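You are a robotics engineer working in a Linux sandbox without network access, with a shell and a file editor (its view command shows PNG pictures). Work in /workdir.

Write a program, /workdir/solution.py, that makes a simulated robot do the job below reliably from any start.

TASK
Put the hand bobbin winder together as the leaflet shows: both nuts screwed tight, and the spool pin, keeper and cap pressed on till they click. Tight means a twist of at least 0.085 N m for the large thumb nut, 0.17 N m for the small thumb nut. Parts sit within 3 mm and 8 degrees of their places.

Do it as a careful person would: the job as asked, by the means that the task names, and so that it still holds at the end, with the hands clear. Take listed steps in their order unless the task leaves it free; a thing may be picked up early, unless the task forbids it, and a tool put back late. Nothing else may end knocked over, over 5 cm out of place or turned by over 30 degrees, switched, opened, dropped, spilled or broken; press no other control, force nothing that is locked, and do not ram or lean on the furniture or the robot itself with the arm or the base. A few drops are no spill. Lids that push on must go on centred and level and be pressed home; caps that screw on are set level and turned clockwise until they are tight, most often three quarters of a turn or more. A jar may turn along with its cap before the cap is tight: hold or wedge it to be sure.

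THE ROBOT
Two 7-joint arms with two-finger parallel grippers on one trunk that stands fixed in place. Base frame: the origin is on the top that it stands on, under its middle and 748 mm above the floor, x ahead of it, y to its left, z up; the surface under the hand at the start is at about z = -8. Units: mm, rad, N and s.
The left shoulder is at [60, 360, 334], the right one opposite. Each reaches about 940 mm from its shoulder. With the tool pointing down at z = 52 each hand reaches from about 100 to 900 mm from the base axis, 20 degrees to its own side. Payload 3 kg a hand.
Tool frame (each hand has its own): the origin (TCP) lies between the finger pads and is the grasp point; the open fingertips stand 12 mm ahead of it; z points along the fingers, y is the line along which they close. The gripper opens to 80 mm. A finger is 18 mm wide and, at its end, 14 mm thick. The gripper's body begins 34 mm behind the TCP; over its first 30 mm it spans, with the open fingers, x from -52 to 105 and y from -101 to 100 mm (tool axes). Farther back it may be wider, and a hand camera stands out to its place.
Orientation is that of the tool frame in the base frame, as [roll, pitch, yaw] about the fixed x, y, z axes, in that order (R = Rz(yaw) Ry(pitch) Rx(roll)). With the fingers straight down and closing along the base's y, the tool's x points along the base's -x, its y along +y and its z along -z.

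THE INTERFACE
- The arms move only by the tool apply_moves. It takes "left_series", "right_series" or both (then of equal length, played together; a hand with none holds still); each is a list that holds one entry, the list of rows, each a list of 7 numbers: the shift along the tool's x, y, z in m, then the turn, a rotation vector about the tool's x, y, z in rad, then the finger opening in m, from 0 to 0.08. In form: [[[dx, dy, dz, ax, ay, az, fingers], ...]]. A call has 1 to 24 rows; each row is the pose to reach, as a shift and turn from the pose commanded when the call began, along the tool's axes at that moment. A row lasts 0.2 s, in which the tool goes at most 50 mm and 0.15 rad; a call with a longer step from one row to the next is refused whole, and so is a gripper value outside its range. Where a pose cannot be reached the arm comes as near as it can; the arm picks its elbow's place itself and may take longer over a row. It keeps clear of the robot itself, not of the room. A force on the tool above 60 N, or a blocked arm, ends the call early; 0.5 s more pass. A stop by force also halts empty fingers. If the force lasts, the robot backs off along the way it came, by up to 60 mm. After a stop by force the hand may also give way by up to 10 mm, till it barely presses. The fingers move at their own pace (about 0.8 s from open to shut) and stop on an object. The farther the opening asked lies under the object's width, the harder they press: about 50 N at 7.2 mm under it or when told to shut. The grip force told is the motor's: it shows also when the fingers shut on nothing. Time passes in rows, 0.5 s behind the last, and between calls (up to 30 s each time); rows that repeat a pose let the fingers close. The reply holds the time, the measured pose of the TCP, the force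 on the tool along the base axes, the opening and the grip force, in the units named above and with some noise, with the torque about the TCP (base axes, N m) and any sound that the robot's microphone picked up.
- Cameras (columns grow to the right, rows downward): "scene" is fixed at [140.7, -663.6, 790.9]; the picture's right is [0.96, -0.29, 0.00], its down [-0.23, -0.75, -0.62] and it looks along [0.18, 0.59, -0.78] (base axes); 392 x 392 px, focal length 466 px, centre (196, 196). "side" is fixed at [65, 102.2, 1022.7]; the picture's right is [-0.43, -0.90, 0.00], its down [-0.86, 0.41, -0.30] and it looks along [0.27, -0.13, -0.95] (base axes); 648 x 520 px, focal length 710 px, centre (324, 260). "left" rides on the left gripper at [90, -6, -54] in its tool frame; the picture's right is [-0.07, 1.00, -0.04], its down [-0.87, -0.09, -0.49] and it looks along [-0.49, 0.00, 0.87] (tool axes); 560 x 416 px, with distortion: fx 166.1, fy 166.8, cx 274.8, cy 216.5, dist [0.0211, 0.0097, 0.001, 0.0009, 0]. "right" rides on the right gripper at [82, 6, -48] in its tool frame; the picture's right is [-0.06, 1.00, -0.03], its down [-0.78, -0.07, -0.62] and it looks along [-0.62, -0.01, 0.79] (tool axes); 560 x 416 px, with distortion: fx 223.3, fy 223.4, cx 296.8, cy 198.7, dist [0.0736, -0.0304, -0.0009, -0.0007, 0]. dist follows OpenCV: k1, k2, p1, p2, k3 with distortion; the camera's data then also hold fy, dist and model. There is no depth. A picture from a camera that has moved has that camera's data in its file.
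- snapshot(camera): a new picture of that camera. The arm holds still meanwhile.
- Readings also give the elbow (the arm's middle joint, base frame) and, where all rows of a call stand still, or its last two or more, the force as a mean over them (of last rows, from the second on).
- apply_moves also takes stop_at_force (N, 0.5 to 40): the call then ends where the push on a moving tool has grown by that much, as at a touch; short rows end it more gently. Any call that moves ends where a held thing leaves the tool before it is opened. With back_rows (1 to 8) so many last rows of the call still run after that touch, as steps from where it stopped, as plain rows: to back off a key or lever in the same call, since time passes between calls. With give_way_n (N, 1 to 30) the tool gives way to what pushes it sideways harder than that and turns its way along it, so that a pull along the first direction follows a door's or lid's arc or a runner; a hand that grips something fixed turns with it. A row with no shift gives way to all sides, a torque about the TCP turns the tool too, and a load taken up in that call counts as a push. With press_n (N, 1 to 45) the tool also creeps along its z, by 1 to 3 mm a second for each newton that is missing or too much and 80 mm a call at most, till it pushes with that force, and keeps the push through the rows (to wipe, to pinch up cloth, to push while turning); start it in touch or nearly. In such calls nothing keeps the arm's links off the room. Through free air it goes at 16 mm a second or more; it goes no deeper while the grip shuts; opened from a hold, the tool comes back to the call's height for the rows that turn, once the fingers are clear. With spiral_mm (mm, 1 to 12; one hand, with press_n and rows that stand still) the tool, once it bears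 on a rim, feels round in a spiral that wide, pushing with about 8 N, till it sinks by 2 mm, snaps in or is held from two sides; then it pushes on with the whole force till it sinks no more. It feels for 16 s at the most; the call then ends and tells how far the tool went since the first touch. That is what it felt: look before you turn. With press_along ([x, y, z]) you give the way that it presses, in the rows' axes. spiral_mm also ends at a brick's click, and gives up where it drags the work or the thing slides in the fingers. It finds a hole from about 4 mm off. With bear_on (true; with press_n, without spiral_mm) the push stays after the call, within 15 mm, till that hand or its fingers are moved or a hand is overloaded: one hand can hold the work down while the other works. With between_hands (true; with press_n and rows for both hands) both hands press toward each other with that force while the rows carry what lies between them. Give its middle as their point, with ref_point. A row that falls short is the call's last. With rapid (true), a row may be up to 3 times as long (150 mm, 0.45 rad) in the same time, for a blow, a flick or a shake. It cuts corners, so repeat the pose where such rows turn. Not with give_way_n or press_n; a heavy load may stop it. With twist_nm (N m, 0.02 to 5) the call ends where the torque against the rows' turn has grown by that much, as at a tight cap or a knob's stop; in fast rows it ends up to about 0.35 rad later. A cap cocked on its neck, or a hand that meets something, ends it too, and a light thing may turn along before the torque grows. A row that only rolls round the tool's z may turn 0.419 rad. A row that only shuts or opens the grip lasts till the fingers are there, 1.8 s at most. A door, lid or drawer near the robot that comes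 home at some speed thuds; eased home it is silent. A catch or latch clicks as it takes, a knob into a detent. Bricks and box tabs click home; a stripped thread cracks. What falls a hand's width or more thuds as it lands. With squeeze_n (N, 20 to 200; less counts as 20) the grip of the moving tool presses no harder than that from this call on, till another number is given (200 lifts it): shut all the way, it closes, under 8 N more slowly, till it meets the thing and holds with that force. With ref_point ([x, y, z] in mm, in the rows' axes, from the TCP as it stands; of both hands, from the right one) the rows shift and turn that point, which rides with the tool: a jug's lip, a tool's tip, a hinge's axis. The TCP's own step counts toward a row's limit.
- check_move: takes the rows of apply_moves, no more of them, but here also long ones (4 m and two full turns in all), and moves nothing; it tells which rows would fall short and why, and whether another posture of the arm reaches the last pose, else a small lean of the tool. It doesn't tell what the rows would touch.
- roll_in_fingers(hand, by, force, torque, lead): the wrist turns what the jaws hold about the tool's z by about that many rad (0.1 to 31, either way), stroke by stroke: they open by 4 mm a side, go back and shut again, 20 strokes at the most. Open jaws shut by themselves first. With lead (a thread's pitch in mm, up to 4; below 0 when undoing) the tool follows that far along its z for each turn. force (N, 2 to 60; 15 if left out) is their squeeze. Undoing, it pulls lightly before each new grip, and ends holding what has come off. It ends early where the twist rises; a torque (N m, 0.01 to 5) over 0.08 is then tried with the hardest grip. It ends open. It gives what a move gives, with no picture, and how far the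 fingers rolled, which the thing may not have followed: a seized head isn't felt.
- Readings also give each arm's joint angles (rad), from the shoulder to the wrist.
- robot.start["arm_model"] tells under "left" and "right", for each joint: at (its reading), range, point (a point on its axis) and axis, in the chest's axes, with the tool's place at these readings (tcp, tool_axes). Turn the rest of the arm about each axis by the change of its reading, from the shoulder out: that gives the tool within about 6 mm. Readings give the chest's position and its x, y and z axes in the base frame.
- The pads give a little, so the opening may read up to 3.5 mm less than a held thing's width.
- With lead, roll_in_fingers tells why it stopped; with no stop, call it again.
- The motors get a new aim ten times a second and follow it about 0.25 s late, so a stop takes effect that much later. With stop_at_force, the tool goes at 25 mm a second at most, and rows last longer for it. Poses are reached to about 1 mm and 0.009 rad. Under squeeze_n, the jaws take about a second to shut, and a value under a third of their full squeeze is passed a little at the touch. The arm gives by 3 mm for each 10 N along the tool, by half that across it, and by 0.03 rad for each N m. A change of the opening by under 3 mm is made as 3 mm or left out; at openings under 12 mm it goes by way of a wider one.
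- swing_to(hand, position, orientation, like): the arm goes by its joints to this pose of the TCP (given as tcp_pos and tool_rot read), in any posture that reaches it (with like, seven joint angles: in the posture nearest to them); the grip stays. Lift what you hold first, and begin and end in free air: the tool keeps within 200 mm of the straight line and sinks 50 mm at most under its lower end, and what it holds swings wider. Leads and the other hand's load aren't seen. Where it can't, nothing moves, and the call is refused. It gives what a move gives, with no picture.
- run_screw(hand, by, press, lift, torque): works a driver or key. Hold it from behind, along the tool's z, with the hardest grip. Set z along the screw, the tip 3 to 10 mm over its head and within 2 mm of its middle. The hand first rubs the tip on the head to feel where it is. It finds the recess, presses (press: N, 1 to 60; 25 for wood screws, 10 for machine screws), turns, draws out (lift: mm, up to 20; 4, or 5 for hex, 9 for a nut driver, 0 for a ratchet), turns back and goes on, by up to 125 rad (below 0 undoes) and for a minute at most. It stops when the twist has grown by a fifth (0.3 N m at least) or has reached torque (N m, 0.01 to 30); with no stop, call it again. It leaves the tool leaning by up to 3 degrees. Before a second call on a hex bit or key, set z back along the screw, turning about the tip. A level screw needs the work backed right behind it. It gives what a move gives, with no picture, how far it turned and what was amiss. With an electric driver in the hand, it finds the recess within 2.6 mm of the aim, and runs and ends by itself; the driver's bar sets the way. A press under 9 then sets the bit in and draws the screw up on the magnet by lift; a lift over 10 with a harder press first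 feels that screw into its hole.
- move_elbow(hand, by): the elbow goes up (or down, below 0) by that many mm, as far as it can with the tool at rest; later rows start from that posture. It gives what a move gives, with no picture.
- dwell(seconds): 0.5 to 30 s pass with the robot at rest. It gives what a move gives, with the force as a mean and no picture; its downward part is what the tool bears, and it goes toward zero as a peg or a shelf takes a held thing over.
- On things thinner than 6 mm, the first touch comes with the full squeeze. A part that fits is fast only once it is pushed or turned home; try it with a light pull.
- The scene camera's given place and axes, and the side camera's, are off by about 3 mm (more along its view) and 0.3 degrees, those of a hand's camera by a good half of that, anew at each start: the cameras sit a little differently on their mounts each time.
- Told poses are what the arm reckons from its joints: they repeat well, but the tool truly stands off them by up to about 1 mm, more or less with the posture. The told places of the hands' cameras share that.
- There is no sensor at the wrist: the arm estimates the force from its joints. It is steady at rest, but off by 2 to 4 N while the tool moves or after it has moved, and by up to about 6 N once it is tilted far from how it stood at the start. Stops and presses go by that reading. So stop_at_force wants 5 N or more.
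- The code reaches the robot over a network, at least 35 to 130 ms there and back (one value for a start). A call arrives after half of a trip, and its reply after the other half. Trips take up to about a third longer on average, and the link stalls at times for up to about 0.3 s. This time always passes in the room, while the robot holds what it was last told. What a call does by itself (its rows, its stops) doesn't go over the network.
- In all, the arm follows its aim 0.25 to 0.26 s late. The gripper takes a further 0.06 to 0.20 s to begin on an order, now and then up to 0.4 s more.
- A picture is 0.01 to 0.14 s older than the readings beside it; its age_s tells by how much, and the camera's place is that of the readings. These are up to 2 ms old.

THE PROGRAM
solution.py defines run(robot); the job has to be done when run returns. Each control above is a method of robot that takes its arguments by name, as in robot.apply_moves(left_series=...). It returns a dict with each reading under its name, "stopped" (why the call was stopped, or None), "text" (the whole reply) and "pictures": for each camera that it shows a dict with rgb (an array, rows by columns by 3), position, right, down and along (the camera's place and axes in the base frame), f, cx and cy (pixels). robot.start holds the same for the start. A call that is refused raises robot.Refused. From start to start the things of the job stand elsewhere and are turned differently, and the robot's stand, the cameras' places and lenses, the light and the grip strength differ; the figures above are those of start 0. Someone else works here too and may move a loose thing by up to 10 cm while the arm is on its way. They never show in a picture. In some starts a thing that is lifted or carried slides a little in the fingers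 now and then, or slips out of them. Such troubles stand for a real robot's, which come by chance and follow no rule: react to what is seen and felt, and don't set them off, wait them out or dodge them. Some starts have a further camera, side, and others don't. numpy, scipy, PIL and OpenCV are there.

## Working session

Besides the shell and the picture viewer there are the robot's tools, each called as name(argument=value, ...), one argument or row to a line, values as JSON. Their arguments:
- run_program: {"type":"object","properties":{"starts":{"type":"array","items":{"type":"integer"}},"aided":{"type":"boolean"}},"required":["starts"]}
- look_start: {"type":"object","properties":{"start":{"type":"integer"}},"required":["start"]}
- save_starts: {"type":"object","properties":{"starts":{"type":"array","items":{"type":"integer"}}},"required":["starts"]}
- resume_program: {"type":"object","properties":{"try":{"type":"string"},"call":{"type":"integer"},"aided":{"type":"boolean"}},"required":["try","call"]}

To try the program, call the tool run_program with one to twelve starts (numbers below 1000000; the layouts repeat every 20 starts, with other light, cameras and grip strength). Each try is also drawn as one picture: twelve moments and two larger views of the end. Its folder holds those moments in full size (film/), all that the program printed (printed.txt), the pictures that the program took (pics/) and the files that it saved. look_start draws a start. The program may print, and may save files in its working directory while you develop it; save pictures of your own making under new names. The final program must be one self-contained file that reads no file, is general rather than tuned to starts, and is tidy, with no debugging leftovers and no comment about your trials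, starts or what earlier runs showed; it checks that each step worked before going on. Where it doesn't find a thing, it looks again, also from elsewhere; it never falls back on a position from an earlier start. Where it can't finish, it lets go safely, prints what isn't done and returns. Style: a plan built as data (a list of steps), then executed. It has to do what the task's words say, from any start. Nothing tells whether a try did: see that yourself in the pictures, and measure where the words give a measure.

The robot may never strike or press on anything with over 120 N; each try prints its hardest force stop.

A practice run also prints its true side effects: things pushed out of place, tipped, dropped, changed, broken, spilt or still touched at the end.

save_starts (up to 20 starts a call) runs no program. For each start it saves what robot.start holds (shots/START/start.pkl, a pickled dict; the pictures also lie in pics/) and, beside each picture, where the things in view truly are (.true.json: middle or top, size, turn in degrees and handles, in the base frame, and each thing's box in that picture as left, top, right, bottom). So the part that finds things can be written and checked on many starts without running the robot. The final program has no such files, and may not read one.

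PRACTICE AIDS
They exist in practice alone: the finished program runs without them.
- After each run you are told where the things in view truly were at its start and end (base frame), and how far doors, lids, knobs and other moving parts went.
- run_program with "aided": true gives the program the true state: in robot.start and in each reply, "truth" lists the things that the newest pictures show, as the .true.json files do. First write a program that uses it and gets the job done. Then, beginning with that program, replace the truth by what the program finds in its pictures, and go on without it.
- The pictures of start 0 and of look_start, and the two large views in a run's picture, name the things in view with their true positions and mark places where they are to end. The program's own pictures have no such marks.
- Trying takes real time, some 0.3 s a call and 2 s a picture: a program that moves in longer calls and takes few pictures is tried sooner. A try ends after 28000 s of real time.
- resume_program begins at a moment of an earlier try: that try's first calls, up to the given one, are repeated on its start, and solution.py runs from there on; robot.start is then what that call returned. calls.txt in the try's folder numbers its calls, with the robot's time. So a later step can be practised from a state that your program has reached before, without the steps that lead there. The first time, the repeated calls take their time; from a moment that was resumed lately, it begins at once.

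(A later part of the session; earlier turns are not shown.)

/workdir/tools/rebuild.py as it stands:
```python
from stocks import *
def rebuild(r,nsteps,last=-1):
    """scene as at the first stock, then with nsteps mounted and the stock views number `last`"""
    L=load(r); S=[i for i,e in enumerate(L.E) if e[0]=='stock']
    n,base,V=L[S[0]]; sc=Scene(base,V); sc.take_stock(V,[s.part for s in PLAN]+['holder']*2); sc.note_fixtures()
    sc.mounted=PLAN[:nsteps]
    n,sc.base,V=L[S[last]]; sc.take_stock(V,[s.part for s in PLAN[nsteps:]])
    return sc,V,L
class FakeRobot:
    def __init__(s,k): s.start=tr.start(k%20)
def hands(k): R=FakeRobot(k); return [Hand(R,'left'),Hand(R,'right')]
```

```bash
cd /workdir && cat src/g_job.py src/h_run.py
```

```text
# --------------------------------------------------------------------------- doing the job

class Job:
    TIME_LIMIT = 3000.0
    PRESSES = (10, 14, 18, 22, 26, 30, 34, 38, 42, 45, 45, 48, 51)
    STROKE, STROKES = 3.0, 17  # a stroke of the wrist, and the most that a nut's thread takes
    KNURL = np.pi / 4          # a nut's rim repeats after so much
    NOTCH_SQUEEZES = (45,) * 14 + (200,) * 12  # the hardest grip jars the arm, so it is kept for slippery pads
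    ELBOW_BACK = np.array([0.55, -0.95, -1.1, 2.55, -0.85, 1.3, 0.25])  # leaves the other arm the most room

    def __init__(self, robot, plan):
        self.hands = [Hand(robot, "left"), Hand(robot, "right")]
        self.mishaps = Trouble, robot.Refused, ValueError  # the last is what comes of a degenerate fit
        self.plan, self.done = plan, []
        self.scene, self.sweeps = None, []

    def other(self, hand):
        return self.hands[hand is self.hands[0]]

    # ---- getting about

    def straighten_elbow(self, hand, obstacles):
        """Puts a wandered elbow back up, where the hand has room to stray meanwhile."""
        like = hand.arm.posture(hand.aim, hand.attitude)
        if like is not None:
            way = [hand.arm.forward(joints)[:2] for joints in np.linspace(hand.joints, like, 7)]
            if all(pos[2] > self.scene.level + 90 and clearance(obstacles, pos, rot, hand.boxes()) > 30
                   for pos, rot in way):
                hand.swing(hand.aim, hand.attitude)

    def unwind(self, hand):
        """Frees an arm whose joints are at their ends: high over the work, they turn back to the usual posture."""
        out = hand.pos[:2] - hand.arm.shoulder
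        pos = np.r_[hand.arm.shoulder + unit(out) * np.clip(np.linalg.norm(out), 380, 480), self.scene.level + 280]
        attitude = (hand.arm.easy_yaw(pos), 0, 0)
        hand.resync()
        hand.move([*hand.pos[:2], pos[2]])
        hand.resync()
        usual = hand.arm.posture(pos, attitude)
        if usual is not None:
            way = np.linspace(hand.joints, usual, int(abs(usual - hand.joints).sum() / 0.06) + 2)
            hand.play([hand.arm.forward(joints)[:2] for joints in way])
            hand.resync()
            hand.swing(pos, attitude)

    def way_to(self, hand, goal, obstacles):
        """The corners of the lowest way that is clear."""
        def gap(poses):
            return min(clearance(obstacles, pos, tool_axes(attitude), boxes) for pos, attitude in poses)

        ends, boxes = [(hand.aim, hand.attitude), goal], hand.boxes()
        if np.linalg.norm((goal[0] - hand.aim)[:2]) < 90 and gap(hand.line(*ends, 10)) >= np.clip(gap(ends) - 1, 4, 14):
            return [goal]
        ways = [[(np.array([*pos[:2], max(pos[2], height)]), attitude) for pos, attitude in ends]
                for height in self.scene.level + HOVER + np.array([0, 30, 60, 100, 140, 190])]
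        return max(ways, key=lambda way: min(gap(hand.line(*way, 10)), 28 if hand.held else 14)) + [goal]

    def travel(self, hand, pos, attitude):
        obstacles, goal = self.scene.obstacles(), (np.array(pos, float), np.array(attitude, float))
        for _ in range(2):
            if np.linalg.norm(hand.aim - hand.pos) > 2:
                hand.resync()
            self.straighten_elbow(hand, obstacles)
            for place, turned in self.way_to(hand, goal, obstacles):
                if np.linalg.norm(place - hand.aim) + 100 * np.linalg.norm(turned - hand.attitude) > 0.5:
                    if hand.move(place, turned, rest=1)["stopped"]:
                        raise Trouble(f"the {hand.side} arm was stopped on its way")
                    if np.linalg.norm(hand.pos - place) > 10:
                        break
                    self.straighten_elbow(hand, obstacles)
            else:
                return
            self.unwind(hand)
        raise Trouble(f"the {hand.side} arm fell short of its goal")

    @staticmethod
    def rest_pose(hand):
        return np.array([360.0, hand.arm.sign * 620, 290]), np.array([hand.arm.sign * 0.3, 0, 0])

    def park(self, hand):
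        pos, attitude = self.rest_pose(hand)
        if np.linalg.norm(hand.pos - pos) > 30:
            self.travel(hand, pos, attitude)
        hand.swing(pos, attitude, self.ELBOW_BACK)

    def inspect(self, hand, pos, attitude, aside=True):
        """Views of what lies under a pose, from beside it and from there; from higher up if need be."""
        obstacles, boxes, rot = self.scene.obstacles(), hand.boxes(), tool_axes(attitude)
        views, margin = [], 20 if hand.held else 9
        for offsets in [[(60, 0), (35, 45), (35, -45), (0, 50), (0, -50), (-40, 0)]] * aside + [[(0, 0)]]:
            places = (pos + turn([0, 0, attitude[0]]) @ (*offset, rise)
                      for rise in range(0, 200, 15) for offset in offsets)
            place = next((p for p in places
                          if clearance(obstacles, p, rot, boxes) > margin and hand.reaches(p, attitude)), None)
            if place is None:
                raise Trouble("there is no room to look from")
            self.travel(hand, place, attitude)
            views.append(hand.look())
        return views

    # ---- finding things

    def overlook(self, hand, x, y):
        """A view straight down, from a height that is clear of everything on the board."""
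        pos, attitude = (x, hand.arm.sign * y, 195), (0, -0.45, 0)
        if self.scene:
            self.travel(hand, pos, attitude)
        else:
            hand.move(pos, attitude, rest=1)
        return hand.look()

    def sweep(self, hand, shift=0.0):
        views = [self.overlook(hand, x, y + shift)
                 for x, y in ((470, 80), (340, 80), (340, 260), (470, 260), (470, 440), (340, 440))]
        hand.move(*self.rest_pose(hand))
        return views

    def search_base(self, hand):
        for x, y in ((390, 0), (450, 80), (340, -80)):
            base = find_base([self.overlook(hand, x, y + aside) for aside in (70, -50)])
            if base:
                return base
        raise Trouble("the winder's base was not found")

    def calibrate(self, hand, base):
        """Learns how the hand's camera sits and how it sees colour, from views all round the base."""
        views = []
        for twist, height, tilt in ((1.1, 115, 0), (-0.1, 170, 0), (-1.2, 115, 0), (-2.3, 130, 0),
                                    (-0.6, 135, 0.4), (-0.6, 135, -0.45)):
            yaw = hand.arm.bearing(base.pos) + hand.arm.sign * twist
            hand.move(base.pos + turn([0, 0, yaw]) @ (30 * (tilt >= 0), 0, height), (yaw, tilt, 0), rest=2)
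            views.append(hand.look())
        base, share = fit(base, views, (5, 5, 5), (0, 0, 0.05), 2, (20, 16, 12, 8, 5, 3, 2, 1.5),
                          mount=hand.mount_error)
        if share < 0.6:
            hand.mount_error[:] = 0
            return None
        plate = base.world(lattice(np.arange(-100, 101, 20), (-55, -10, 15, 55), [PLATE_TOP]))
        colours = [view.sample(view.project(plate)[None])[0][view.sees(plate)] for view in views]
        hand.gain *= PLATE_COLOUR / np.median(np.vstack(colours), 0)
        return base

    def look_around(self):
        for hand in self.hands:
            hand.move([min(hand.aim[0], 450), hand.aim[1], max(hand.aim[2], 310)])
            hand.move(*self.rest_pose(hand))
            hand.swing(*self.rest_pose(hand))
        bases, views = [], []
        for hand in self.hands:
            base = self.calibrate(hand, self.search_base(hand)) or self.calibrate(hand, self.search_base(hand))
            if base is None:
                raise Trouble("the winder's base could not be measured")
            bases.append(base)
            views += self.sweep(hand)
        self.scene = Scene(replace(base, pos=np.mean([b.pos for b in bases], 0),
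                                   scale=np.mean([b.scale for b in bases])), views)
        self.scene.take_stock(views, self.wanted() + ["holder"] * 2)
        self.scene.note_fixtures()

    def wanted(self):
        return [step.part for step in self.plan if step not in self.scene.mounted]

    def look_around_again(self, shift):
        views = []
        for hand in self.hands:
            self.park(self.other(hand))
            hand.grip(WIDE_OPEN)
            views += self.sweep(hand, shift)
        self.scene.take_stock(views, self.wanted())

    def approach(self, step):
        """Brings a hand over the step's part and measures it from there. Returns it and the grip."""
        scene, hands = self.scene, self.hands
        part = None
        for _ in range(8):
            part = part or next((body for body in scene.loose if body.name == step.part), None)
            stance = part and next_stance(scene, hands, part, step)
            if not stance:
                if not self.sweeps:
                    break
                scene.loose, part = [body for body in scene.loose if body is not part], None
                self.look_around_again(self.sweeps.pop(0))
                continue
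            hand, expected = stance.hand, part
            self.park(self.other(hand))
            hand.opening = WIDE_OPEN
            low = np.array([*stance.pos[:2], max(part.top[2] + 28, scene.level + 60)])
            for _ in range(2):
                views = self.inspect(hand, np.array([*low[:2], scene.level + HOVER]), stance.attitude, aside=False)
                views += self.inspect(hand, low, stance.attitude)
                part = scene.follow(part or expected, views, 120)
                if part and (scene.measure(part, views[-1:], [])[1] > 0.3 or not views[-1].sees(part.middle)):
                    break
            if part and np.linalg.norm(part.middle - expected.middle) < 15:
                scene.follow_neighbours(part, views)
                stance = next_stance(scene, hands, part, step, only=hand)
                if stance:
                    return part, stance
        raise Trouble("no hand can get at it" if part else "it was not found")

    # ---- taking a part

    def sight_load(self, hand, view):
        """Looks how far the upright part has slid down in the fingers."""
        load = hand.held.moved(view.tcp, view.tool)
        fits = [fit(replace(load, pos=load.pos - slide * UP), [view], (0.3, 0.3, 1.5), reaches=(3, 2, 1.5))
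                for slide in np.arange(0, min(HEIGHT[load.name], 28), 2.0)]
        body, share = best_of(fits)
        if share < fits[0][1] + 0.12:
            body, share = fits[0]
        if share > 0.4 and abs(body.pos[2] - load.pos[2]) > 1.5:
            hand.held = replace(hand.held, pos=hand.held.pos + (body.pos[2] - load.pos[2]) * view.tool[2])

    def close_on(self, hand, part, step, width):
        """Shuts the fingers on a part, which they centre, and notes how it sits in them."""
        hand.grip(0, squeeze_n=step.squeeze)
        if not max(width - 5.5, 1.5) < hand.width < width + 2.5:
            hand.grip(width + PLAY)
            hand.move(hand.aim - 40 * hand.rot[:, 2], step=10)
            raise Trouble("the fingers did not close on it")
        held, hand.held_width = part.seen_from(hand.pos, hand.rot), hand.width
        hand.held = replace(held, pos=held.pos * (1, 0, 1), rot=turn([0, np.pi + upright_tilt(held), 0]),
                            rows=stack(PROFILES[part.name]))

    def touch_down(self, stance):
        """Sets the shut fingers on what is under them."""
        stance.hand.grip(0)
        self.travel(stance.hand, stance.pos + 25 * UP, stance.attitude)
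        if not stance.hand.move(stance.pos - 10 * UP, step=2, stop_at_force=8)["stopped"]:
            raise Trouble("the fingers met nothing to bear on")

    def fetch(self, step):
        """Takes the step's part so that it can be held upright. Returns the hand that has it."""
        part, stance = self.approach(step)
        hand, back = stance.hand, UP if part.lying else part.axis
        if stance.slide is not None:
            self.touch_down(stance)
            hand.move(hand.aim - 3 * UP, step=1)
            hand.move(hand.aim + stance.slide, step=0.7, stop_at_force=20)
            part.pos += stance.slide
            raise Trouble("it stood too cramped and has been slid out first")
        hand.grip(stance.opening)
        self.travel(hand, stance.pos + back * (hand.aim - stance.pos)[2] / back[2], stance.attitude)
        self.scene.loose.remove(part)
        hand.descend(stance.pos, back)
        self.close_on(hand, part, step, stance.opening - PLAY)
        hand.move(hand.aim + 25 * UP, step=6)
        if part.lying and part.name not in LONG:
            raise Trouble("it lay on its side and has to be stood up first")
        return self.hand_over(hand, step) if part.lying else hand

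    def hand_over(self, giver, step):
        """Passes a part that is held from the side to the other hand, which takes it by its top."""
        taker = self.other(giver)
        pair = handover_stances(self.scene, giver, taker, giver.held, giver.width + PLAY, step)
        if pair is None:
            raise Trouble("it can't be passed from hand to hand")
        give, take = pair
        rot = tool_axes(take.attitude)
        self.travel(giver, give.pos, give.attitude)
        taker.opening = WIDE_OPEN
        self.travel(taker, take.pos + rot @ (0, 0, -90), take.attitude)
        views = []
        for offset in ((0, 40, -55), (0, -40, -55), (0, 0, -40)):
            taker.move(take.pos + rot @ offset, rest=2)
            views.append(taker.look())
        part, share = fit(giver.load, views, (4, 4, 4), (0.1, 0.1, 0.1), reaches=(12, 8, 5, 3, 2, 1.5))
        if share < 0.4:
            raise Trouble("it could not be made out in the other hand")
        taker.grip(take.opening)
        pos = part.at(free_end(giver.held, step)) - rot @ PAD
        taker.move(pos - 6 * rot[:, 2], step=6)
        taker.settle(pos, tolerance=0.45, back=-rot[:, 2])
        self.close_on(taker, part, step, take.opening - PLAY - 4)
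        giver.let_go(giver.width + 20)
        giver.move(giver.aim - 90 * giver.rot[:, 2], step=20)
        self.park(giver)
        return taker

    def set_down(self, hand):
        """Puts the held part on the nearest free spot of the board; a short one so that it tips on its foot."""
        scene, held = self.scene, hand.held
        obstacles, boxes = scene.obstacles(), hand.boxes()
        lying = held.name in LONG and abs(upright_tilt(held)) > 0.8
        tilt = 0.0 if lying else np.clip(upright_tilt(held), *TIPPING)
        spots = scene.board.world(lattice(*[np.arange(50 - half, half - 50, 20) for half in scene.board_half], [0]))
        rated = []
        for spot in spots:
            attitude = (hand.arm.easy_yaw(spot), tilt, 0.0)
            rot = tool_axes(attitude)
            pos = spot - rot @ held.middle * (1, 1, 0) - UP * (corners(boxes) @ rot.T)[:, 2].min()
            rated.append((np.linalg.norm(pos - hand.pos) / 30 - clearance(obstacles, pos, rot, boxes), pos, attitude))
        for _, pos, attitude in sorted(rated, key=lambda option: option[0]):
            if hand.reaches(pos, attitude) and hand.reaches(pos + HOVER * UP, attitude):
                break
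        else:
            raise Trouble("there is no place to put it")
        self.travel(hand, pos + 25 * UP, attitude)
        hand.move(pos - 12 * UP, step=2, stop_at_force=8)
        part = hand.load
        scene.loose.append(part if lying else replace(part, pos=[*part.pos[:2], scene.level], rot=np.eye(3)))
        hand.let_go(hand.width + PLAY + 3)

    # ---- putting it on

    def locate_base(self, hand, views):
        """Measures the base anew. Tells whether it stood about where it was expected."""
        scene, before = self.scene, self.scene.base
        for shift, swivel, reaches in ((2, 0.02, (4, 2.5, 1.5)), (8, 0.1, (24, 16, 9, 5, 2.5, 1.5))):
            base, share = fit(before, views, (shift, shift, 1), (0, 0, swivel), 0.2, reaches, scene.assembly())
            if share > 0.6:
                break
        else:
            base = self.search_base(hand)
        scene.base = base
        return share > 0.6 and np.linalg.norm(base.pos - before.pos) < 8

    def aim_at_post(self, hand, step):
        """Carries the part over its post and measures where the post is. Returns its foot."""
        scene = self.scene
        for _ in range(3):
            stance = seat_stance(scene, hand, step, upright_tilt(hand.held))
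            if stance is None:
                raise Trouble("there is no room for the hand at its seat")
            over = scene.base.world([*POSTS[step.post][0], step.entry + 26])
            views = self.inspect(hand, over - tool_axes(stance.attitude) @ hand.held.pos, stance.attitude)
            if self.locate_base(hand, views):
                break
        else:
            raise Trouble("the winder's base could not be measured")
        self.sight_load(hand, views[-1])
        foot = scene.base.world([*POSTS[step.post][0], 0])
        shaft = next((s for s in scene.mounted if s.post == step.post and s.part in SHAFTS), None)
        if shaft:
            body, share = fit(scene.seat(shaft), views, (1, 1, 1), (0.03, 0.03, 0), reaches=(7, 4, 2.5, 1.5),
                              others=scene.assembly(shaft))
            if share > 0.4:
                foot[:2] = body.top[:2]
        return foot

    def lower(self, hand, step):
        """Lets the part down on its post as far as it goes with a light push."""
        def height():
            return (hand.load.pos[2] - foot[2]) / self.scene.scale

        for _ in range(3):
            foot = self.aim_at_post(hand, step)
            hand.settle(foot + UP * (step.entry * self.scene.scale + 3), hand.held.pos)
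            over = hand.aim + 15 * UP
            hand.move(hand.aim - UP * (height() - step.rest + 12), step=1.5, stop_at_force=8)
            if height() > step.rest + 2.5:
                self.sight_load(hand, hand.look())
            if height() > max(step.rest + 2.5, step.entry - 2.5):
                hand.push(8, spiral_mm=4)
            elif height() > step.rest + 2.5:
                hand.press([12, 12])
            centred = np.linalg.norm((hand.load.pos - foot)[:2]) < 5
            if centred and height() < np.clip(step.entry - 2.2, step.rest + 3, step.rest + 8):
                return
            hand.move([*hand.aim[:2], over[2]], step=5)
        raise Trouble("it does not go down on its post")

    def press_home(self, hand, step):
        """Presses harder and harder till it clicks: through the grip, and else on its top.

        A short part is pushed only lightly through the grip, since sliding fingers would strike what is under it.
        """
        hand.clicked |= self.other(hand).clicked
        if hand.held and not hand.clicked:
            room = hand.load.pos[2] - self.scene.seat(step).pos[2]
            hand.press(self.PRESSES if step.part in SHAFTS else self.PRESSES[:2], depth=room + 3)
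        for _ in range(2):
            if not hand.clicked:
                top = self.sight_seated(hand, step, step.entry - step.seat).top
                hand.grip(0, squeeze_n=200)
                self.travel(hand, top + 25 * UP, (hand.attitude[0], 0, 0))
                hand.settle(top + 16 * UP)
                hand.move(top, step=1.5, stop_at_force=8)
                hand.press(self.PRESSES, depth=step.entry - step.seat)
        if not hand.clicked:
            raise Trouble("it did not click")

    def straddle_nut(self, hand, step):
        """Brings the open fingers round the nut's seat. Returns the hand's place and yaw."""
        pos = self.scene.seat(step).at(step.turn_grip) + 12 * UP
        yaw = hand.arm.easy_yaw(pos)
        hand.let_go(grip_width(step, self.scene.scale) + PLAY)
        hand.move([*pos[:2], max(pos[2] + 6, hand.aim[2])], (yaw, 0, 0))
        hand.descend(pos)
        return pos, yaw

    def run_down(self, hand, step):
        """Spins the nut down its thread till it meets its seat; slippery pads may miss the feel of that."""
        pos, yaw = self.straddle_nut(hand, step)
        for _ in range(self.STROKES):
            hand.swivel(pos, yaw + self.STROKE / 2)
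            rose = hand.roll(self.STROKE, step.lead)
            if np.linalg.norm(hand.pos - pos) > 6.5:
                raise Trouble("the hand strayed while turning it")
            if rose:
                break

    def tighten(self, hand, step):
        """Turns the seated nut on, notch by notch, till it has twice borne its twist with some to spare.

        The notches go round the knurl, since the pads bite only here and there. Tells whether the
        nut got tight; it gives up when the base turns along.
        """
        pos, yaw = self.straddle_nut(hand, step)
        base, angle, torques = self.scene.base, 0.6 * step.twist, [0.0]
        for notch, squeeze in enumerate(self.NOTCH_SQUEEZES):
            hand.swivel(pos, yaw + self.KNURL / 2 - notch * angle % self.KNURL)
            torques = sorted([*torques, hand.twist(angle, squeeze)])
            if torques[-2] > step.twist + 0.1 * (1 - notch / len(self.NOTCH_SQUEEZES)):
                return True
            views = [hand.look()]
            base, share = best_of(fit(base, views, (8, 8, 0.5), (0, 0, 0.1), 0, reaches, self.scene.assembly())
                                  for reaches in ((4, 2.5, 1.5), (9, 5, 2.5, 1.5), (16, 9, 5, 2.5, 1.5)))
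            if share < 0.4 or abs(base.rot[:, 0] @ self.scene.base.rot[:, 1]) > 0.06:
                break
        return False

    def bear_on_base(self, hand, step):
        """Holds the base down with the shut fingers, clear of a hand that works on the step's part."""
        stance = hold_stance(self.scene, hand, step)
        if stance is None:
            raise Trouble("there is no room to hold the base")
        self.touch_down(stance)
        hand.push(20, bear_on=True)

    def screw_tight(self, hand, step):
        """Screws the nut down and tightens it, with the base held if need be. Returns the hand that is over it."""
        self.run_down(hand, step)
        self.sight_seated(hand, step)
        if self.tighten(hand, step):
            return hand
        nut = self.sight_seated(hand, step).pos
        self.park(hand)
        hand, holder = self.hands if nut[1] > self.scene.base.pos[1] else self.hands[::-1]
        self.bear_on_base(holder, step)
        self.travel(hand, [*nut[:2], self.scene.level + HOVER], (hand.arm.easy_yaw(nut), 0, 0))
        if not self.tighten(hand, step):
            raise Trouble("it did not get tight")
        self.park(holder)
        return hand

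    def sight_seated(self, hand, step, tolerance=3.0):
        """Draws the hand back. Returns the part as it is seen on its post, at most so far over its seat."""
        scene = self.scene
        if hand.held:
            hand.let_go(grip_width(step, scene.scale) + PLAY)
        top = max(step.entry, step.seat + HEIGHT[step.part]) * scene.scale
        hand.move([*hand.aim[:2], max(scene.level + top + 30, hand.aim[2])], step=10)
        hand.grip(WIDE_OPEN)
        pos = np.array([*scene.seat(step).pos[:2], max(hand.aim[2], scene.level + 120)])
        for _ in range(2):
            views = self.inspect(hand, pos, hand.attitude)
            if self.locate_base(hand, views):
                break
        seat = scene.seat(step)
        body, share = best_of(fit(replace(seat, pos=seat.pos + rise * UP), views, (0.7, 0.7, 2), reaches=(5, 3, 1.5),
                                  others=scene.assembly(step)) for rise in np.arange(0, tolerance, 3))
        x, y, z = body.pos - seat.pos
        least = 0.36 if step in scene.mounted else 0.5  # less will do where it was felt to go on
        if share < least or np.hypot(x, y) > max(tolerance, 4) or not -3 < z < tolerance:
            raise Trouble("it is not seen at its place")
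        return body

    # ---- the whole step

    def free_hands(self):
        """Sets down what the hands hold and lifts them clear."""
        for hand in self.hands:
            with suppress(*self.mishaps):
                hand.move([*hand.aim[:2], max(hand.aim[2] + 60 * bool(hand.held), self.scene.level + HOVER)], step=10)
        for hand in sorted(self.hands, key=lambda hand: bool(hand.held)):
            with suppress(*self.mishaps):
                if hand.held:
                    self.set_down(hand)
                self.park(hand)

    def bring(self, step):
        """Gets the part on its post. Returns the hand that did it."""
        hand = self.fetch(step)
        for either in self.hands:
            either.clicked = False
        self.lower(hand, step)
        self.scene.mounted.append(step)
        return hand

    def find_on_post(self, step):
        """After a mishap, looks whether the part is on its post. If so, returns the hand that is over it."""
        def missing():
            return self.wanted().count(step.part) > sum(body.name == step.part for body in scene.loose)

        scene = self.scene
        if step not in scene.mounted and missing() and self.sweeps:
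            self.look_around_again(self.sweeps.pop(0))
        scene.mounted = list(self.done)
        if missing():
            options = filter(None, (seat_stance(scene, hand, step, 0.0) for hand in self.hands))
            for stance in sorted(options, key=lambda stance: stance.cost):
                self.park(self.other(stance.hand))
                self.travel(stance.hand, [*stance.pos[:2], scene.level + HOVER + 20], stance.attitude)
                with suppress(Trouble):
                    self.sight_seated(stance.hand, step, (step.entry if step.clicks else step.rest) + 3 - step.seat)
                    scene.mounted.append(step)
                    return stance.hand
        return None

    def carry_out(self, step):
        """Does one step of the plan, in several tries if need be."""
        self.scene.shunned, self.sweeps = [], [0, 50, -60, 25, -30]
        for attempt in range(7):
            if max(hand.time for hand in self.hands) > self.TIME_LIMIT:
                break
            try:
                if any(hand.held for hand in self.hands):
                    raise Trouble("it could not be set down")
                hand = attempt and self.find_on_post(step) or self.bring(step)
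                if step.clicks:
                    self.press_home(hand, step)
                if step.twist:
                    hand = self.screw_tight(hand, step)
                self.sight_seated(hand, step)
                self.done.append(step)
                return
            except self.mishaps as trouble:
                print(f"{step.part}: {trouble}")
                self.scene.shunned += [Stance(2.0, hand, hand.pos, hand.attitude, 0) for hand in self.hands]
                self.free_hands()
        raise Trouble(f"the {step.part} could not be put on")

# --------------------------------------------------------------------------- the plan

@dataclass(eq=False)
class Step:
    """One part to put on. Heights are nominal; those of its foot are over the board."""
    part: str
    post: str
    entry: float             # its foot's height when it meets the post
    rest: float              # ... when a light push has brought it down
    seat: float              # ... when it is home
    grip: float              # the fingertips' height over its foot
    side_grips: tuple = ()   # where along it to take it when it lies on its side
    squeeze: float = 200.0
    twist: float = 0.0       # N m at which a nut counts as tight
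    lead: float = 0.0        # the pitch of a nut's thread
    turn_grip: float = 0.0   # the fingertips' height over a nut's seat while they turn it
    clicks: bool = False


PLAN = [
    Step("crank wheel", "axle", 77, 34.6, 34.6, grip=16),
    Step("large thumb nut", "axle", 77, 73, 65.5, grip=3, twist=0.085, lead=1.25, turn_grip=7.5),
    Step("drive spindle", "bush", 35.6, 21.8, 21.8, grip=31, side_grips=(18, 35, 58)),
    Step("long-arm bobbin", "bush", 87.5, 68.5, 68, grip=1.5),
    Step("bobbin keeper", "bush", 87.5, 80, 78.4, grip=3, clicks=True),
    Step("tension disc", "stud", 72.7, 34.8, 34.8, grip=-1.5),
    Step("tension disc", "stud", 72.7, 40.2, 39.7, grip=-1),
    Step("tension spring", "stud", 72.7, 44.6, 44.6, grip=3, squeeze=20),
    Step("small thumb nut", "stud", 72.7, 67, 60.8, grip=4, twist=0.17, lead=1.0, turn_grip=4),
    Step("spool pin", "socket", 34.8, 27.5, 22.2, grip=76, side_grips=(42, 18, 56, 85), clicks=True),
    Step("large spool", "socket", 120.3, 45.7, 45.2, grip=35, side_grips=(14, 48)),
    Step("spool cap", "socket", 120.3, 109.5, 107, grip=4.5, clicks=True),
]


def run(robot):
    job = Job(robot, PLAN)
    try:
        job.look_around()
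        for step in PLAN:
            job.carry_out(step)
        print("The winder is put together.")
    except job.mishaps as trouble:
        print(f"Stopped: {trouble}. Not done:", ", ".join(step.part for step in PLAN if step not in job.done))
    if job.scene:
        job.free_hands()
```

```bash
cd /workdir && cp -r src old/src_059 2>/dev/null; cat tools/ed.py; cat tools/planreg.py; cat tools/mc.py; cat build.sh; cat py
```

```text
import re
def sub(f,a,b,n=1):
    f=f if '/' in f else __import__('glob').glob('/workdir/src/%s_*.py'%f)[0]
    s=open(f).read(); assert s.count(a)>=1,(f,a); open(f,'w').write(s.replace(a,b,n))
def func(f,name,new):
    "replace a def (function or method) by new text"
    f=__import__('glob').glob('/workdir/src/%s_*.py'%f)[0]; s=open(f).read()
    m=re.search(r'^( *)def %s\(.*\n(?:(?:\1 +.*)?\n)*?(?=\n*(?:^ {0,%s}\S|\Z))'%(name,'4' if re.search(r'^    def %s\('%name,s,re.M) else '0'),s,re.M); assert m,name
    open(f,'w').write(s[:m.start()]+new.lstrip('\n')+s[m.end():])
from rebuild import *
from multiprocessing import Pool
R={}
for r in allruns('01','02','03'):
    if '/030_start107' not in r and not r.split('/')[-1][:3] in('025','026','027','028'): R[int(r.split('start')[1])%20]=r
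def one(k):
    f='/workdir/v/scenes/%d.pkl'%k
    if not os.path.exists(f):
        try: V,base,T=stock(R[k])
        except StopIteration: return k,'no stock',R[k]
        sc=Scene(base,V); sc.take_stock(V,[s.part for s in PLAN]+['holder']*2); sc.note_fixtures(); pickle.dump(sc,open(f,'wb'))
    sc=pickle.load(open(f,'rb')); H=hands(k); out=[]; t=time.time()
    for st in PLAN:
        b=next(b for b in sc.loose if b.name==st.part); s=pick_stance(sc,H,b,st)
        out.append('%s%4.1f%s'%(s.hand.side[0],s.cost,' .:*#'[int(round(abs(s.attitude[1])/0.15))]) if s else ' NONE ')
        sc.loose.remove(b); sc.mounted.append(st)
    return '%2d'%k,' '.join(out),round(time.time()-t)
with Pool(2) as p:
    for x in p.imap(one,sorted(R)): print(*x,flush=True)
# Monte Carlo: random places for one part; how often is there no grip / no slide?
from rebuild import *
from multiprocessing import Pool
from scipy.spatial.distance import cdist
MODE=sys.argv[1]
def one(seed):
    rng=np.random.default_rng(seed); k=seed%20; sc=pickle.load(open('/workdir/v/scenes/%d.pkl'%k,'rb')); H=hands(k)
    i=9 if 'pin' in MODE else rng.choice([1,3,4,7,8,11]); st=PLAN[i]
    for s in PLAN[:i+1]: sc.loose.remove(next(b for b in sc.loose if b.name==s.part))
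    sc.mounted=PLAN[:i]; O=sc.obstacles(); O=O[O[:,2]<sc.level+60]
    while 1:
        x,y=(rng.uniform(150,300),rng.uniform(110,200)) if 'corner' in MODE else (rng.uniform(150,430),rng.uniform(-100,185))
        p=(sc.board.pos+sc.base.rot@(x*(-1 if i==9 else rng.choice([-1,1])),y,0))[:2]
        b=sc.laid(st.part,p,rng.uniform(0,6.28)) if i==9 else Body(st.part,[*p,sc.ground(p)],np.eye(3),sc.scale)
        S=skin(b); f=sc.leaflet.flat(p)
        if cdist(S[:,:2],O[:,:2]).min()>10 and (i==9 or np.ptp(sc.ground(S))<1) and not(abs(f[0])<210 and f[1]>0): break
    sc.loose.append(b); s=pick_stance(sc,H,b,st)
    if s and s.cost<20: return None
    t=time.time(); d=next_stance(sc,H,b,st)
    return seed,st.part,p.round(),f.round(),s and round(s.cost),d and (d.hand.side,round(d.cost),d.attitude,d.slide),round(time.time()-t)
with Pool(2) as p:
    for x in p.imap(one,range(int(sys.argv[2]))):
        if x: print(*x,flush=True)
#!/bin/sh
# ./build.sh        -> final solution.py ; ./build.sh dev [extra.py] -> with the development harness
cd /workdir; cat src/[a-z]_*.py > solution.py
[ "$1" = dev ] && cat tools/dev.py $2 >> solution.py
python3 -m py_compile solution.py && rm -rf __pycache__; wc -l solution.py
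#!/bin/sh
# run a script from stdin with tools/data.py preloaded
export OMP_NUM_THREADS=1 PYTHONPATH=$PYTHONPATH:/workdir/tools PYTHONDONTWRITEBYTECODE=1
f=$(mktemp /tmp/sXXXX.py); (echo "from data import *"; cat) > $f; cd /workdir; python3 $f "$@"; rm $f
```

```bash
cd /workdir && cat src/a_kit.py src/e_hand.py
```

```text
"""Puts the hand bobbin winder together. Units: mm, rad, N, s."""
import re
from contextlib import suppress
from dataclasses import dataclass, replace
from itertools import islice, product

import cv2
import numpy as np
from scipy.optimize import least_squares
from scipy.spatial.distance import cdist
from scipy.spatial.transform import Rotation

# --------------------------------------------------------------------------- the kit
# Shapes are stacks of upright cylinders (radius, bottom, top) at nominal size; one of no
# height is a ring drawn on a face, such as the mouth of a bore. The scale is measured.

PROFILES = {
    "crank wheel": [(54.6, 1, 11.8), (13, 11.8, 30), (4.2, 30, 30), (50.9, 11.8, 11.8)],
    "large thumb nut": [(14.65, 2.5, 14), (4.2, 14, 14)],
    "drive spindle": [(3, 0, 15.3), (13, 15.3, 24.6), (9, 24.6, 45.7), (3, 45.7, 66)],
    "long-arm bobbin": [(12.4, 0.2, 1.2), (11.6, 1.2, 10.2), (12.4, 10.2, 11.2), (4.1, 11.2, 11.2)],
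    "bobbin keeper": [(3.1, 0.8, 0.8), (8, 0.8, 14.3)],
    "tension disc": [(17, 1, 4.9), (4.2, 4.9, 4.9)],
    "tension spring": [(7.2, 1.5, 15.6), (5.6, 15.6, 15.6)],
    "small thumb nut": [(12.55, 4, 14), (3.2, 14, 14)],
    "spool pin": [(3.9, 0, 13), (18.7, 13, 22.7), (3, 22.7, 98.5)],
    "large spool": [(20, 0.5, 62), (3.9, 62, 62)],
    "spool cap": [(16, 1.5, 3), (8.9, 3, 17), (3.1, 17, 17)],
    "holder": [(11, 0.5, 18.5), (4, 18.5, 18.5)],
}
HEIGHT = {name: max(top for _, _, top in rows) for name, rows in PROFILES.items()}
RADIUS = {name: max(r for r, _, _ in rows) for name, rows in PROFILES.items()}
SHAFTS = ("drive spindle", "spool pin")
LONG = (*SHAFTS, "large spool")  # long enough for two hands
# These can lie on their side, too.
SQUAT = ("spool cap", "bobbin keeper", "tension spring", "long-arm bobbin", "large thumb nut", "small thumb nut")
# How far a part leans when it is propped up: the pin on its own stub, a flat part on an edge.
PROPPED = {"spool pin": 0.7, "crank wheel": 0.22, "tension disc": 0.25, "long-arm bobbin": 0.25,
           "large thumb nut": 0.25, "small thumb nut": 0.25, "spool cap": 0.25}

# Tints are (log red/green, log blue/green, log brightness), as mean and spread, once the
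# camera is balanced on the base plate. A face is the radius and height of what shows from above.
PLATE_COLOUR = (170, 165, 140)
BOARD_SPREAD = 0.1, 0.12, 0.45
PAPER_TINT = (0.0, -0.05, 5.15), (0.06, 0.06, 0.45)
LOOKS = {
    "crank wheel": ((51, 12), (0.85, -0.1, 4.4), (0.3, 0.45, 0.5)),
    "long-arm bobbin": ((12, 11), (-0.63, 0.49, 4.6), (0.3, 0.2, 0.5)),
    "spool cap": ((16, 6), (-0.85, 0.02, 4.4), (0.3, 0.2, 0.5)),
    "bobbin keeper": ((8, 14), (0.59, -0.9, 4.65), (0.2, 0.7, 0.5)),
    "small thumb nut": ((12.5, 14), (0.21, -1.1, 4.5), (0.13, 0.45, 0.5)),
    "large spool": ((20, 62), (0.0, -0.08, 5.4), (0.07, 0.08, 0.4)),
    "tension disc": ((17, 5), (-0.02, -0.03, 5.05), (0.07, 0.07, 0.45)),
    "large thumb nut": ((14.5, 14), (-0.03, 0.0, 4.15), (0.08, 0.08, 0.4)),
    "spool pin": ((18, 22), (-0.03, -0.01, 4.1), (0.1, 0.1, 1.2)),
    "drive spindle": ((10, 42), (-0.02, -0.02, 4.5), (0.08, 0.08, 0.7)),
    "tension spring": ((7.5, 13), (-0.05, -0.02, 4.4), (0.1, 0.1, 0.9)),
    "holder": ((11, 18), (0.18, -0.35, 5.0), (0.1, 0.2, 0.4)),
}

# The base, in its own frame: x along it toward the wheel, z up from the board.
PLATE_HALF, PLATE_CORNER, PLATE_TOP = (119.7, 65.8), 14.5, 21.0
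POSTS = {
    "axle": ((50.0, 4.1), [(11.85, PLATE_TOP, 34.6), (3.9, 34.6, 77.0)]),
    "bush": ((-12.15, -24.95), [(8.65, PLATE_TOP, 35.6), (3.85, 35.6, 35.6)]),
    "stud": ((-80.0, -33.85), [(8.85, PLATE_TOP, 34.6), (2.9, 34.6, 72.7)]),
    "socket": ((-85.0, 34.05), [(10.75, PLATE_TOP, 34.8), (3.95, 34.8, 34.8)]),
}
CRANK_ARM, CRANK_RADIUS, CRANK_TOP = 43.0, 6.5, 37.0
BOARD_THICKNESS, PEG_HEIGHT = 10.0, 12.0
LEAFLET_HALF, LEAFLET_HEIGHT, LEAFLET_LEAN = 210.0, 268.0, 0.48

UP = np.array([0.0, 0.0, 1.0])


class Trouble(Exception):
    """A step did not go as it should."""


def unit(v):
    return v / np.maximum(np.linalg.norm(v, axis=-1, keepdims=True), 1e-9)


def turn(vector):
    return Rotation.from_rotvec(vector).as_matrix()


def wrap(angle):
    return (angle + np.pi) % (2 * np.pi) - np.pi


def lattice(*axes):
    return np.stack(np.meshgrid(*axes, indexing="ij"), -1).reshape(-1, len(axes))


def stack(profile, x=0.0, y=0.0, z=0.0):
    """Rows (x, y, radius, bottom, top) of a profile that stands at x, y, z."""
    return np.array([(x, y, r, z + low, z + high) for r, low, high in profile], float)


def outer_radius(name, low, high):
    """A part's largest radius between two heights."""
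    return max(r for r, bottom, top in PROFILES[name] if bottom < high and top > low)


@dataclass(eq=False)
class Body:
    """A shape at a pose: its foot's place, its axes and its scale."""
    name: str
    pos: np.ndarray
    rot: np.ndarray
    scale: float
    rows: np.ndarray = None

    def __post_init__(self):
        self.pos = np.array(self.pos, float)
        if self.rows is None:
            self.rows = stack(PROFILES[self.name])

    def world(self, points):
        return self.scale * np.asarray(points, float) @ self.rot.T + self.pos

    def local(self, points):
        return (np.asarray(points, float) - self.pos) @ self.rot / self.scale

    def flat(self, places):
        """Places on the work top in the frame of an upright body."""
        return (places[..., :2] - self.pos[:2]) @ self.rot[:2, :2] / self.scale

    def at(self, height):
        return self.world([0, 0, height])

    @property
    def axis(self):
        return self.rot[:, 2]

    @property
    def middle(self):
        return self.at(HEIGHT[self.name] / 2)

    @property
    def top(self):
        return self.at(HEIGHT[self.name])

    @property
    def lying(self):
        return self.lean > 0.8

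    @property
    def lean(self):
        return np.arccos(np.clip(self.axis[2], -1, 1))

    def moved(self, pos, rot):
        """The body, given in a frame at that pose, in the frame's parent."""
        return replace(self, pos=pos + rot @ self.pos, rot=rot @ self.rot)

    def seen_from(self, pos, rot):
        return self.moved(-pos @ rot, rot.T)



# --------------------------------------------------------------------------- the arms

FINGERS_DOWN = np.diag([-1.0, 1.0, -1.0])
WIDE_OPEN = 80.0
PLAY = 9.0  # the open fingers stand so much wider than a part
HARDEST_PRESS = 45.0  # the most that press_n takes; more comes from the arm's own spring
ARM_GIVE, ARM_SPLAY = 0.44, 0.11  # mm that the tool gives upward and outward for each newton it presses
# The gripper's back, the camera and the wrist, as boxes in the tool frame.
HAND_FITTINGS = np.array([([-52, -45, -110], [-33, 45, -34]), ([33, -38, -110], [114, 38, -32]),
                          ([-58, -58, -270], [58, 58, -110])], float)


def tool_axes(attitude):
    """An attitude is (yaw, tilt, roll). At yaw 0 the camera is on the robot's side; a tilt swings
    the fingers away from the camera, a roll swings them sideways."""
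    yaw, tilt, roll = attitude
    return Rotation.from_euler("ZXY", [yaw, roll, -tilt]).as_matrix() @ FINGERS_DOWN


def attitude_of(rot, near):
    """The attitude of a tool with these axes, with the yaw that is nearest to a given one."""
    yaw, roll, tilt = Rotation.from_matrix(rot @ FINGERS_DOWN).as_euler("ZXY")
    return np.array([near + wrap(yaw - near), -tilt, roll])


def clearance(points, pos, rot, boxes):
    """The least distance from the points to boxes that ride with the tool, up to 40 mm."""
    local = (points - pos) @ rot
    local = local[((local > boxes[:, 0].min(0) - 40) & (local < boxes[:, 1].max(0) + 40)).all(1), None]
    outside = np.maximum(np.maximum(boxes[:, 0] - local, local - boxes[:, 1]), 0)
    return np.sqrt((outside ** 2).sum(-1).min(initial=1600))


class ArmModel:
    """The arm's kinematics, to choose postures and to tell what it reaches."""
    MARGIN = np.array([0.15, 0.1, 0.15, 0.06, 0.15, 0.12, 0.12])
    WRIST = 207.0  # how far the wrist lies behind the TCP

    def __init__(self, start, side):
        model = start["arm_model"][side]
        origin, axes = np.array(start["chest position"]), np.array(start["chest axes"])
        self.sign = 1 if side == "left" else -1
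        self.points, self.axes = np.array(model["point"]) @ axes + origin, np.array(model["axis"]) @ axes
        self.tcp, self.tool = np.array(model["tcp"]) @ axes + origin, (np.array(model["tool_axes"]) @ axes).T
        self.rest, self.shoulder = np.array(model["at"]), self.points[0, :2]
        self.low, self.high = np.array(model["range"]).T + [self.MARGIN, -self.MARGIN]
        self.low[3] = 0.95  # the elbow is not to go straight

    def bearing(self, pos):
        return np.arctan2(pos[1] - self.shoulder[1], pos[0] - self.shoulder[0])

    def outreach(self, pos, attitude):
        """The way from the shoulder out to the wrist, as seen from above."""
        return (pos - self.WRIST * tool_axes(attitude)[:, 2])[:2] - self.shoulder

    def easy_yaw(self, pos):
        """The yaw at which the last joint stands in the middle of its range."""
        return self.bearing(pos) + self.sign * (self.low[6] + self.high[6]) / 2

    def forward(self, joints):
        """The tool's place and axes, and the Jacobian."""
        rot, shift, points, axes = np.eye(3), np.zeros(3), [], []
        for point, axis, step in zip(self.points, self.axes, turn(self.axes * (joints - self.rest)[:, None])):
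            points.append(rot @ point + shift)
            axes.append(rot @ axis)
            shift, rot = shift + rot @ (point - step @ point), rot @ step
        pos = rot @ self.tcp + shift
        return pos, rot @ self.tool, np.c_[np.cross(axes, pos - np.array(points)) / 400, axes].T

    def posture(self, pos, attitude):
        """Joint angles, with the elbow up, that reach a pose; None if there are none."""
        bearing = self.bearing(pos)
        joints = np.array([-self.sign * bearing, 0.3, 0, 2.2, 0, 0.65, self.sign * (attitude[0] - bearing)])
        goal = tool_axes(attitude)
        for _ in range(20):
            here, rot, jacobian = self.forward(joints)
            error = np.r_[(pos - here) / 400, Rotation.from_matrix(goal @ rot.T).as_rotvec()]
            if np.linalg.norm(error) < 2e-3:
                return joints if (joints > self.low).all() and (joints < self.high).all() else None
            jacobian[:, 2] = 0
            step = jacobian.T @ np.linalg.solve(jacobian @ jacobian.T + 1e-3 * np.eye(6), error)
            joints += step * min(1, 0.6 / abs(step).max())
        return None


class Hand:
    """One arm with its gripper and camera. It keeps track of the commanded pose, its aim."""

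    def __init__(self, robot, side):
        self.robot, self.side = robot, side
        self.arm = ArmModel(robot.start, side)
        self.mount_error, self.gain = np.zeros(6), np.ones(3)
        self.held, self.held_width = None, 0.0
        self.clicked = False
        self.note(robot.start)
        self.opening = min(self.width, WIDE_OPEN)
        self.resync()

    def note(self, reply):
        self.time = reply["time"]
        self.pos = np.array(reply[self.side + "_tcp_pos"], float)
        self.rot = Rotation.from_euler("xyz", reply[self.side + "_tool_rot"]).as_matrix()
        self.width = reply[self.side + "_grip_width"]
        self.joints = np.array(reply[self.side + "_joint angles"])
        self.clicked |= bool(re.search("heard:.*(snap|click)", reply["text"]))
        return reply

    def resync(self):
        """Takes the measured pose for the aim, after a call that chose its own way."""
        self.aim, self.aim_rot = self.pos.copy(), self.rot.copy()
        self.attitude = attitude_of(self.rot, self.arm.bearing(self.pos) + self.arm.sign * self.joints[6])

    @property
    def load(self):
        """The held part, in the base frame."""
        return self.held.moved(self.pos, self.rot)

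    def boxes(self, opening=None):
        """Boxes round the hand at that opening, or else as it is now and with its load."""
        if opening is not None:
            return np.vstack([hand_boxes(opening), HAND_FITTINGS])
        if self.held is None:
            return self.boxes(self.opening)
        points = np.vstack([skin(self.held), self.held.pos])
        return np.vstack([self.boxes(self.width), [(points.min(0), points.max(0))]])

    def reaches(self, pos, attitude):
        return (clearance(ROBOT_SKIN, pos, tool_axes(attitude), self.boxes(WIDE_OPEN)) > 2
                and self.arm.posture(pos, attitude) is not None)

    def play(self, poses, **options):
        """Goes through poses (place, axes), one a row."""
        while poses:
            part, poses = poses[:24], poses[24:]
            rows = [[*((pos - self.aim) @ self.aim_rot / 1000),
                     *Rotation.from_matrix(self.aim_rot.T @ rot).as_rotvec(), self.opening / 1000]
                    for pos, rot in part]
            series = {self.side + "_series": [np.array(rows).tolist()]}
            reply = self.note(self.robot.apply_moves(**series, **options))
            self.aim, self.aim_rot = part[-1]
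            if reply["stopped"] or np.linalg.norm(self.aim - self.pos) > 20:
                self.resync()
                break
        if self.held and (self.width < self.held_width / 2 or "left the tool" in (reply["stopped"] or "")):
            self.check_hold()
        return reply

    def check_hold(self):
        """After a slip, the fingers either have the part by a thinner piece above, or have lost it."""
        held, self.held = self.held, None
        self.grip(0)
        tips = held.local([0, 0, 12])[2]
        for r, low, high in PROFILES[held.name]:
            if high > max(low, tips) and -3.5 < self.width - 2 * r * held.scale < 1.5 and self.width > 2:
                self.held, self.held_width = replace(held, pos=held.at(min(tips - low, 0))), self.width
                return
        self.grip(self.held_width + PLAY)
        raise Trouble("it slipped out of the fingers")

    def line(self, start, end, step=35.0):
        """Poses (place, attitude) from one to another, a row apart, that keep off the shoulder.

        A long turn is made upright, since a tilted hand could take the wrist over its dead point.
        """
        def blend(t):
            return a_turn * np.maximum(1 - t * ease, 0) + b_turn * np.maximum(1 - (1 - t) * ease, 0)

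        (a, a_turn), (b, b_turn) = start, end
        ease = np.maximum(abs(b_turn[0] - a_turn[0]) * np.array([0, 1, 1]), 1)
        swept = 10 * np.linalg.norm(np.diff(blend(np.linspace(0, 1, 11)[:, None]), axis=0), axis=1).max()
        count = int(np.ceil(max(np.linalg.norm(b - a) / step, swept / 0.11, 1)))
        nearest = min(330, *(np.linalg.norm(self.arm.outreach(*pose)) for pose in (start, end)))
        for t in np.linspace(0, 1, count + 1)[1:]:
            pos, attitude = a + t * (b - a), blend(t)
            out = self.arm.outreach(pos, attitude)
            pos[:2] += unit(out) * max(nearest - np.linalg.norm(out), 0)
            yield pos, attitude

    def move(self, pos, attitude=None, step=35.0, rest=0, **options):
        """Goes to a pose by step mm a row and stays there for rest rows."""
        goal = np.array(pos, float), self.attitude if attitude is None else np.array(attitude, float)
        poses = [(p, tool_axes(a)) for p, a in self.line((self.aim, self.attitude), goal, step)]
        self.attitude = goal[1]
        reply = self.play(poses + poses[-1:] * rest, **options)
        return self.move(*goal, step, rest, **options) if "left the tool" in (reply["stopped"] or "") else reply

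    def settle(self, place, point=np.zeros(3), tolerance=0.25, back=UP):
        """Brings a point of the tool to a place; tells whether it got there.

        The joints stick, so each try comes in afresh.
        """
        goal = place - tool_axes(self.attitude) @ point
        for gain in (1, 0.6, 0.6, 0.5, 0.5, 0.4, 0.4):
            poses = [(goal + back * height, tool_axes(self.attitude)) for height in (6, 6, 4, 2, 0, 0)]
            if self.play(poses, stop_at_force=14)["stopped"]:
                return False
            error = place - self.pos - self.rot @ point
            if np.linalg.norm(error * (1, 1, 0.4)) < tolerance:
                break
            goal = goal + gain * np.clip(error, -4, 4)
        return np.linalg.norm(error) < 3

    def descend(self, pos, back=UP):
        """Brings the open fingers down round a part."""
        if (self.move(pos + 6 * back, step=5, stop_at_force=12)["stopped"]
                or not self.settle(pos, tolerance=0.45, back=back)):
            raise Trouble("the hand met something on its way down")

    def swing(self, pos, attitude, like=None):
        """Goes to a pose by the joints, in a posture like that one or else the usual. The tool strays meanwhile."""
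        like = self.arm.posture(pos, attitude) if like is None else like
        if like is not None and abs(like - self.joints).max() > 0.35:
            with suppress(self.robot.Refused):
                self.note(self.robot.swing_to(
                    hand=self.side, position=pos.tolist(), like=like.tolist(),
                    orientation=Rotation.from_matrix(tool_axes(attitude)).as_euler("xyz").tolist()))
                self.resync()

    def grip(self, opening, **options):
        self.opening = float(np.clip(opening, 0, WIDE_OPEN))
        return self.play([(self.aim, self.aim_rot)] * 3, **options)

    def let_go(self, opening):
        self.held = None
        self.grip(opening)

    def press(self, forces, depth=np.inf):
        """Pushes straight down with one force after the other, till it clicks or has sunk so deep, and eases off."""
        place, start = self.pos.copy(), self.aim.copy()
        outward = np.r_[unit(place[:2] - self.arm.shoulder), 0]
        for force, growth in zip(forces, np.diff([0, *forces])):
            aim = self.aim + 0.5 * (place - self.pos) * (1, 1, 0) - ARM_SPLAY * growth * outward
            if force <= HARDEST_PRESS:
                reply = self.play([(aim, self.aim_rot)] * 6, press_n=force, press_along=(-self.aim_rot[2]).tolist())
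            else:
                reply = self.play([(aim - ARM_GIVE * growth * UP, self.aim_rot)] * 6)
            if self.clicked or reply["stopped"] or place[2] - self.pos[2] > depth:
                break
        self.aim[2] = self.pos[2] - ARM_GIVE * reply[self.side + "_ft_force"][2]
        self.move([*start[:2], self.pos[2]], step=3, rest=1)
        self.resync()

    def push(self, force, **options):
        """Pushes straight down."""
        self.play([(self.aim, self.aim_rot)] * 6, press_n=force, press_along=(-self.aim_rot[2]).tolist(), **options)
        self.resync()

    def swivel(self, pos, yaw):
        """Turns the open, upright hand about its own axis."""
        rows = int(abs(yaw - self.attitude[0]) / 0.35) + 2
        yaws, self.attitude = np.linspace(self.attitude[0], yaw, rows), np.array([yaw, 0, 0])
        self.play([(pos, tool_axes((each, 0, 0))) for each in (*yaws, yaw)])

    def twist(self, angle, squeeze):
        """Grips a nut, turns it a little and lets go. Returns the torque that it bore.

        The reading drifts with each move of the arm, so that of the opened hand is taken for its zero.
        """
        opening, key = self.opening, self.side + "_moment"
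        self.grip(0, squeeze_n=squeeze)
        loaded = self.play([(self.aim, self.aim_rot @ turn([0, 0, angle * row / 5])) for row in range(1, 6)])
        return loaded[key][2] - self.grip(opening)[key][2]

    def roll(self, angle, lead):
        """Turns a nut with a light grip. Tells whether the twist rose."""
        reply = self.note(self.robot.roll_in_fingers(hand=self.side, by=angle, force=15, torque=0.07, lead=lead))
        self.opening = self.width
        self.resync()
        if "nothing" in reply["text"] or "passed its limit" in reply["text"]:
            self.grip(WIDE_OPEN / 2)
            raise Trouble("the fingers lost it while turning")
        return "rose" in reply["text"]

    def look(self):
        picture = self.robot.snapshot(camera=self.side)["pictures"][self.side]
        return View(picture, self.pos, self.rot, self.width, self.mount_error, self.gain, self.held and self.load)
```

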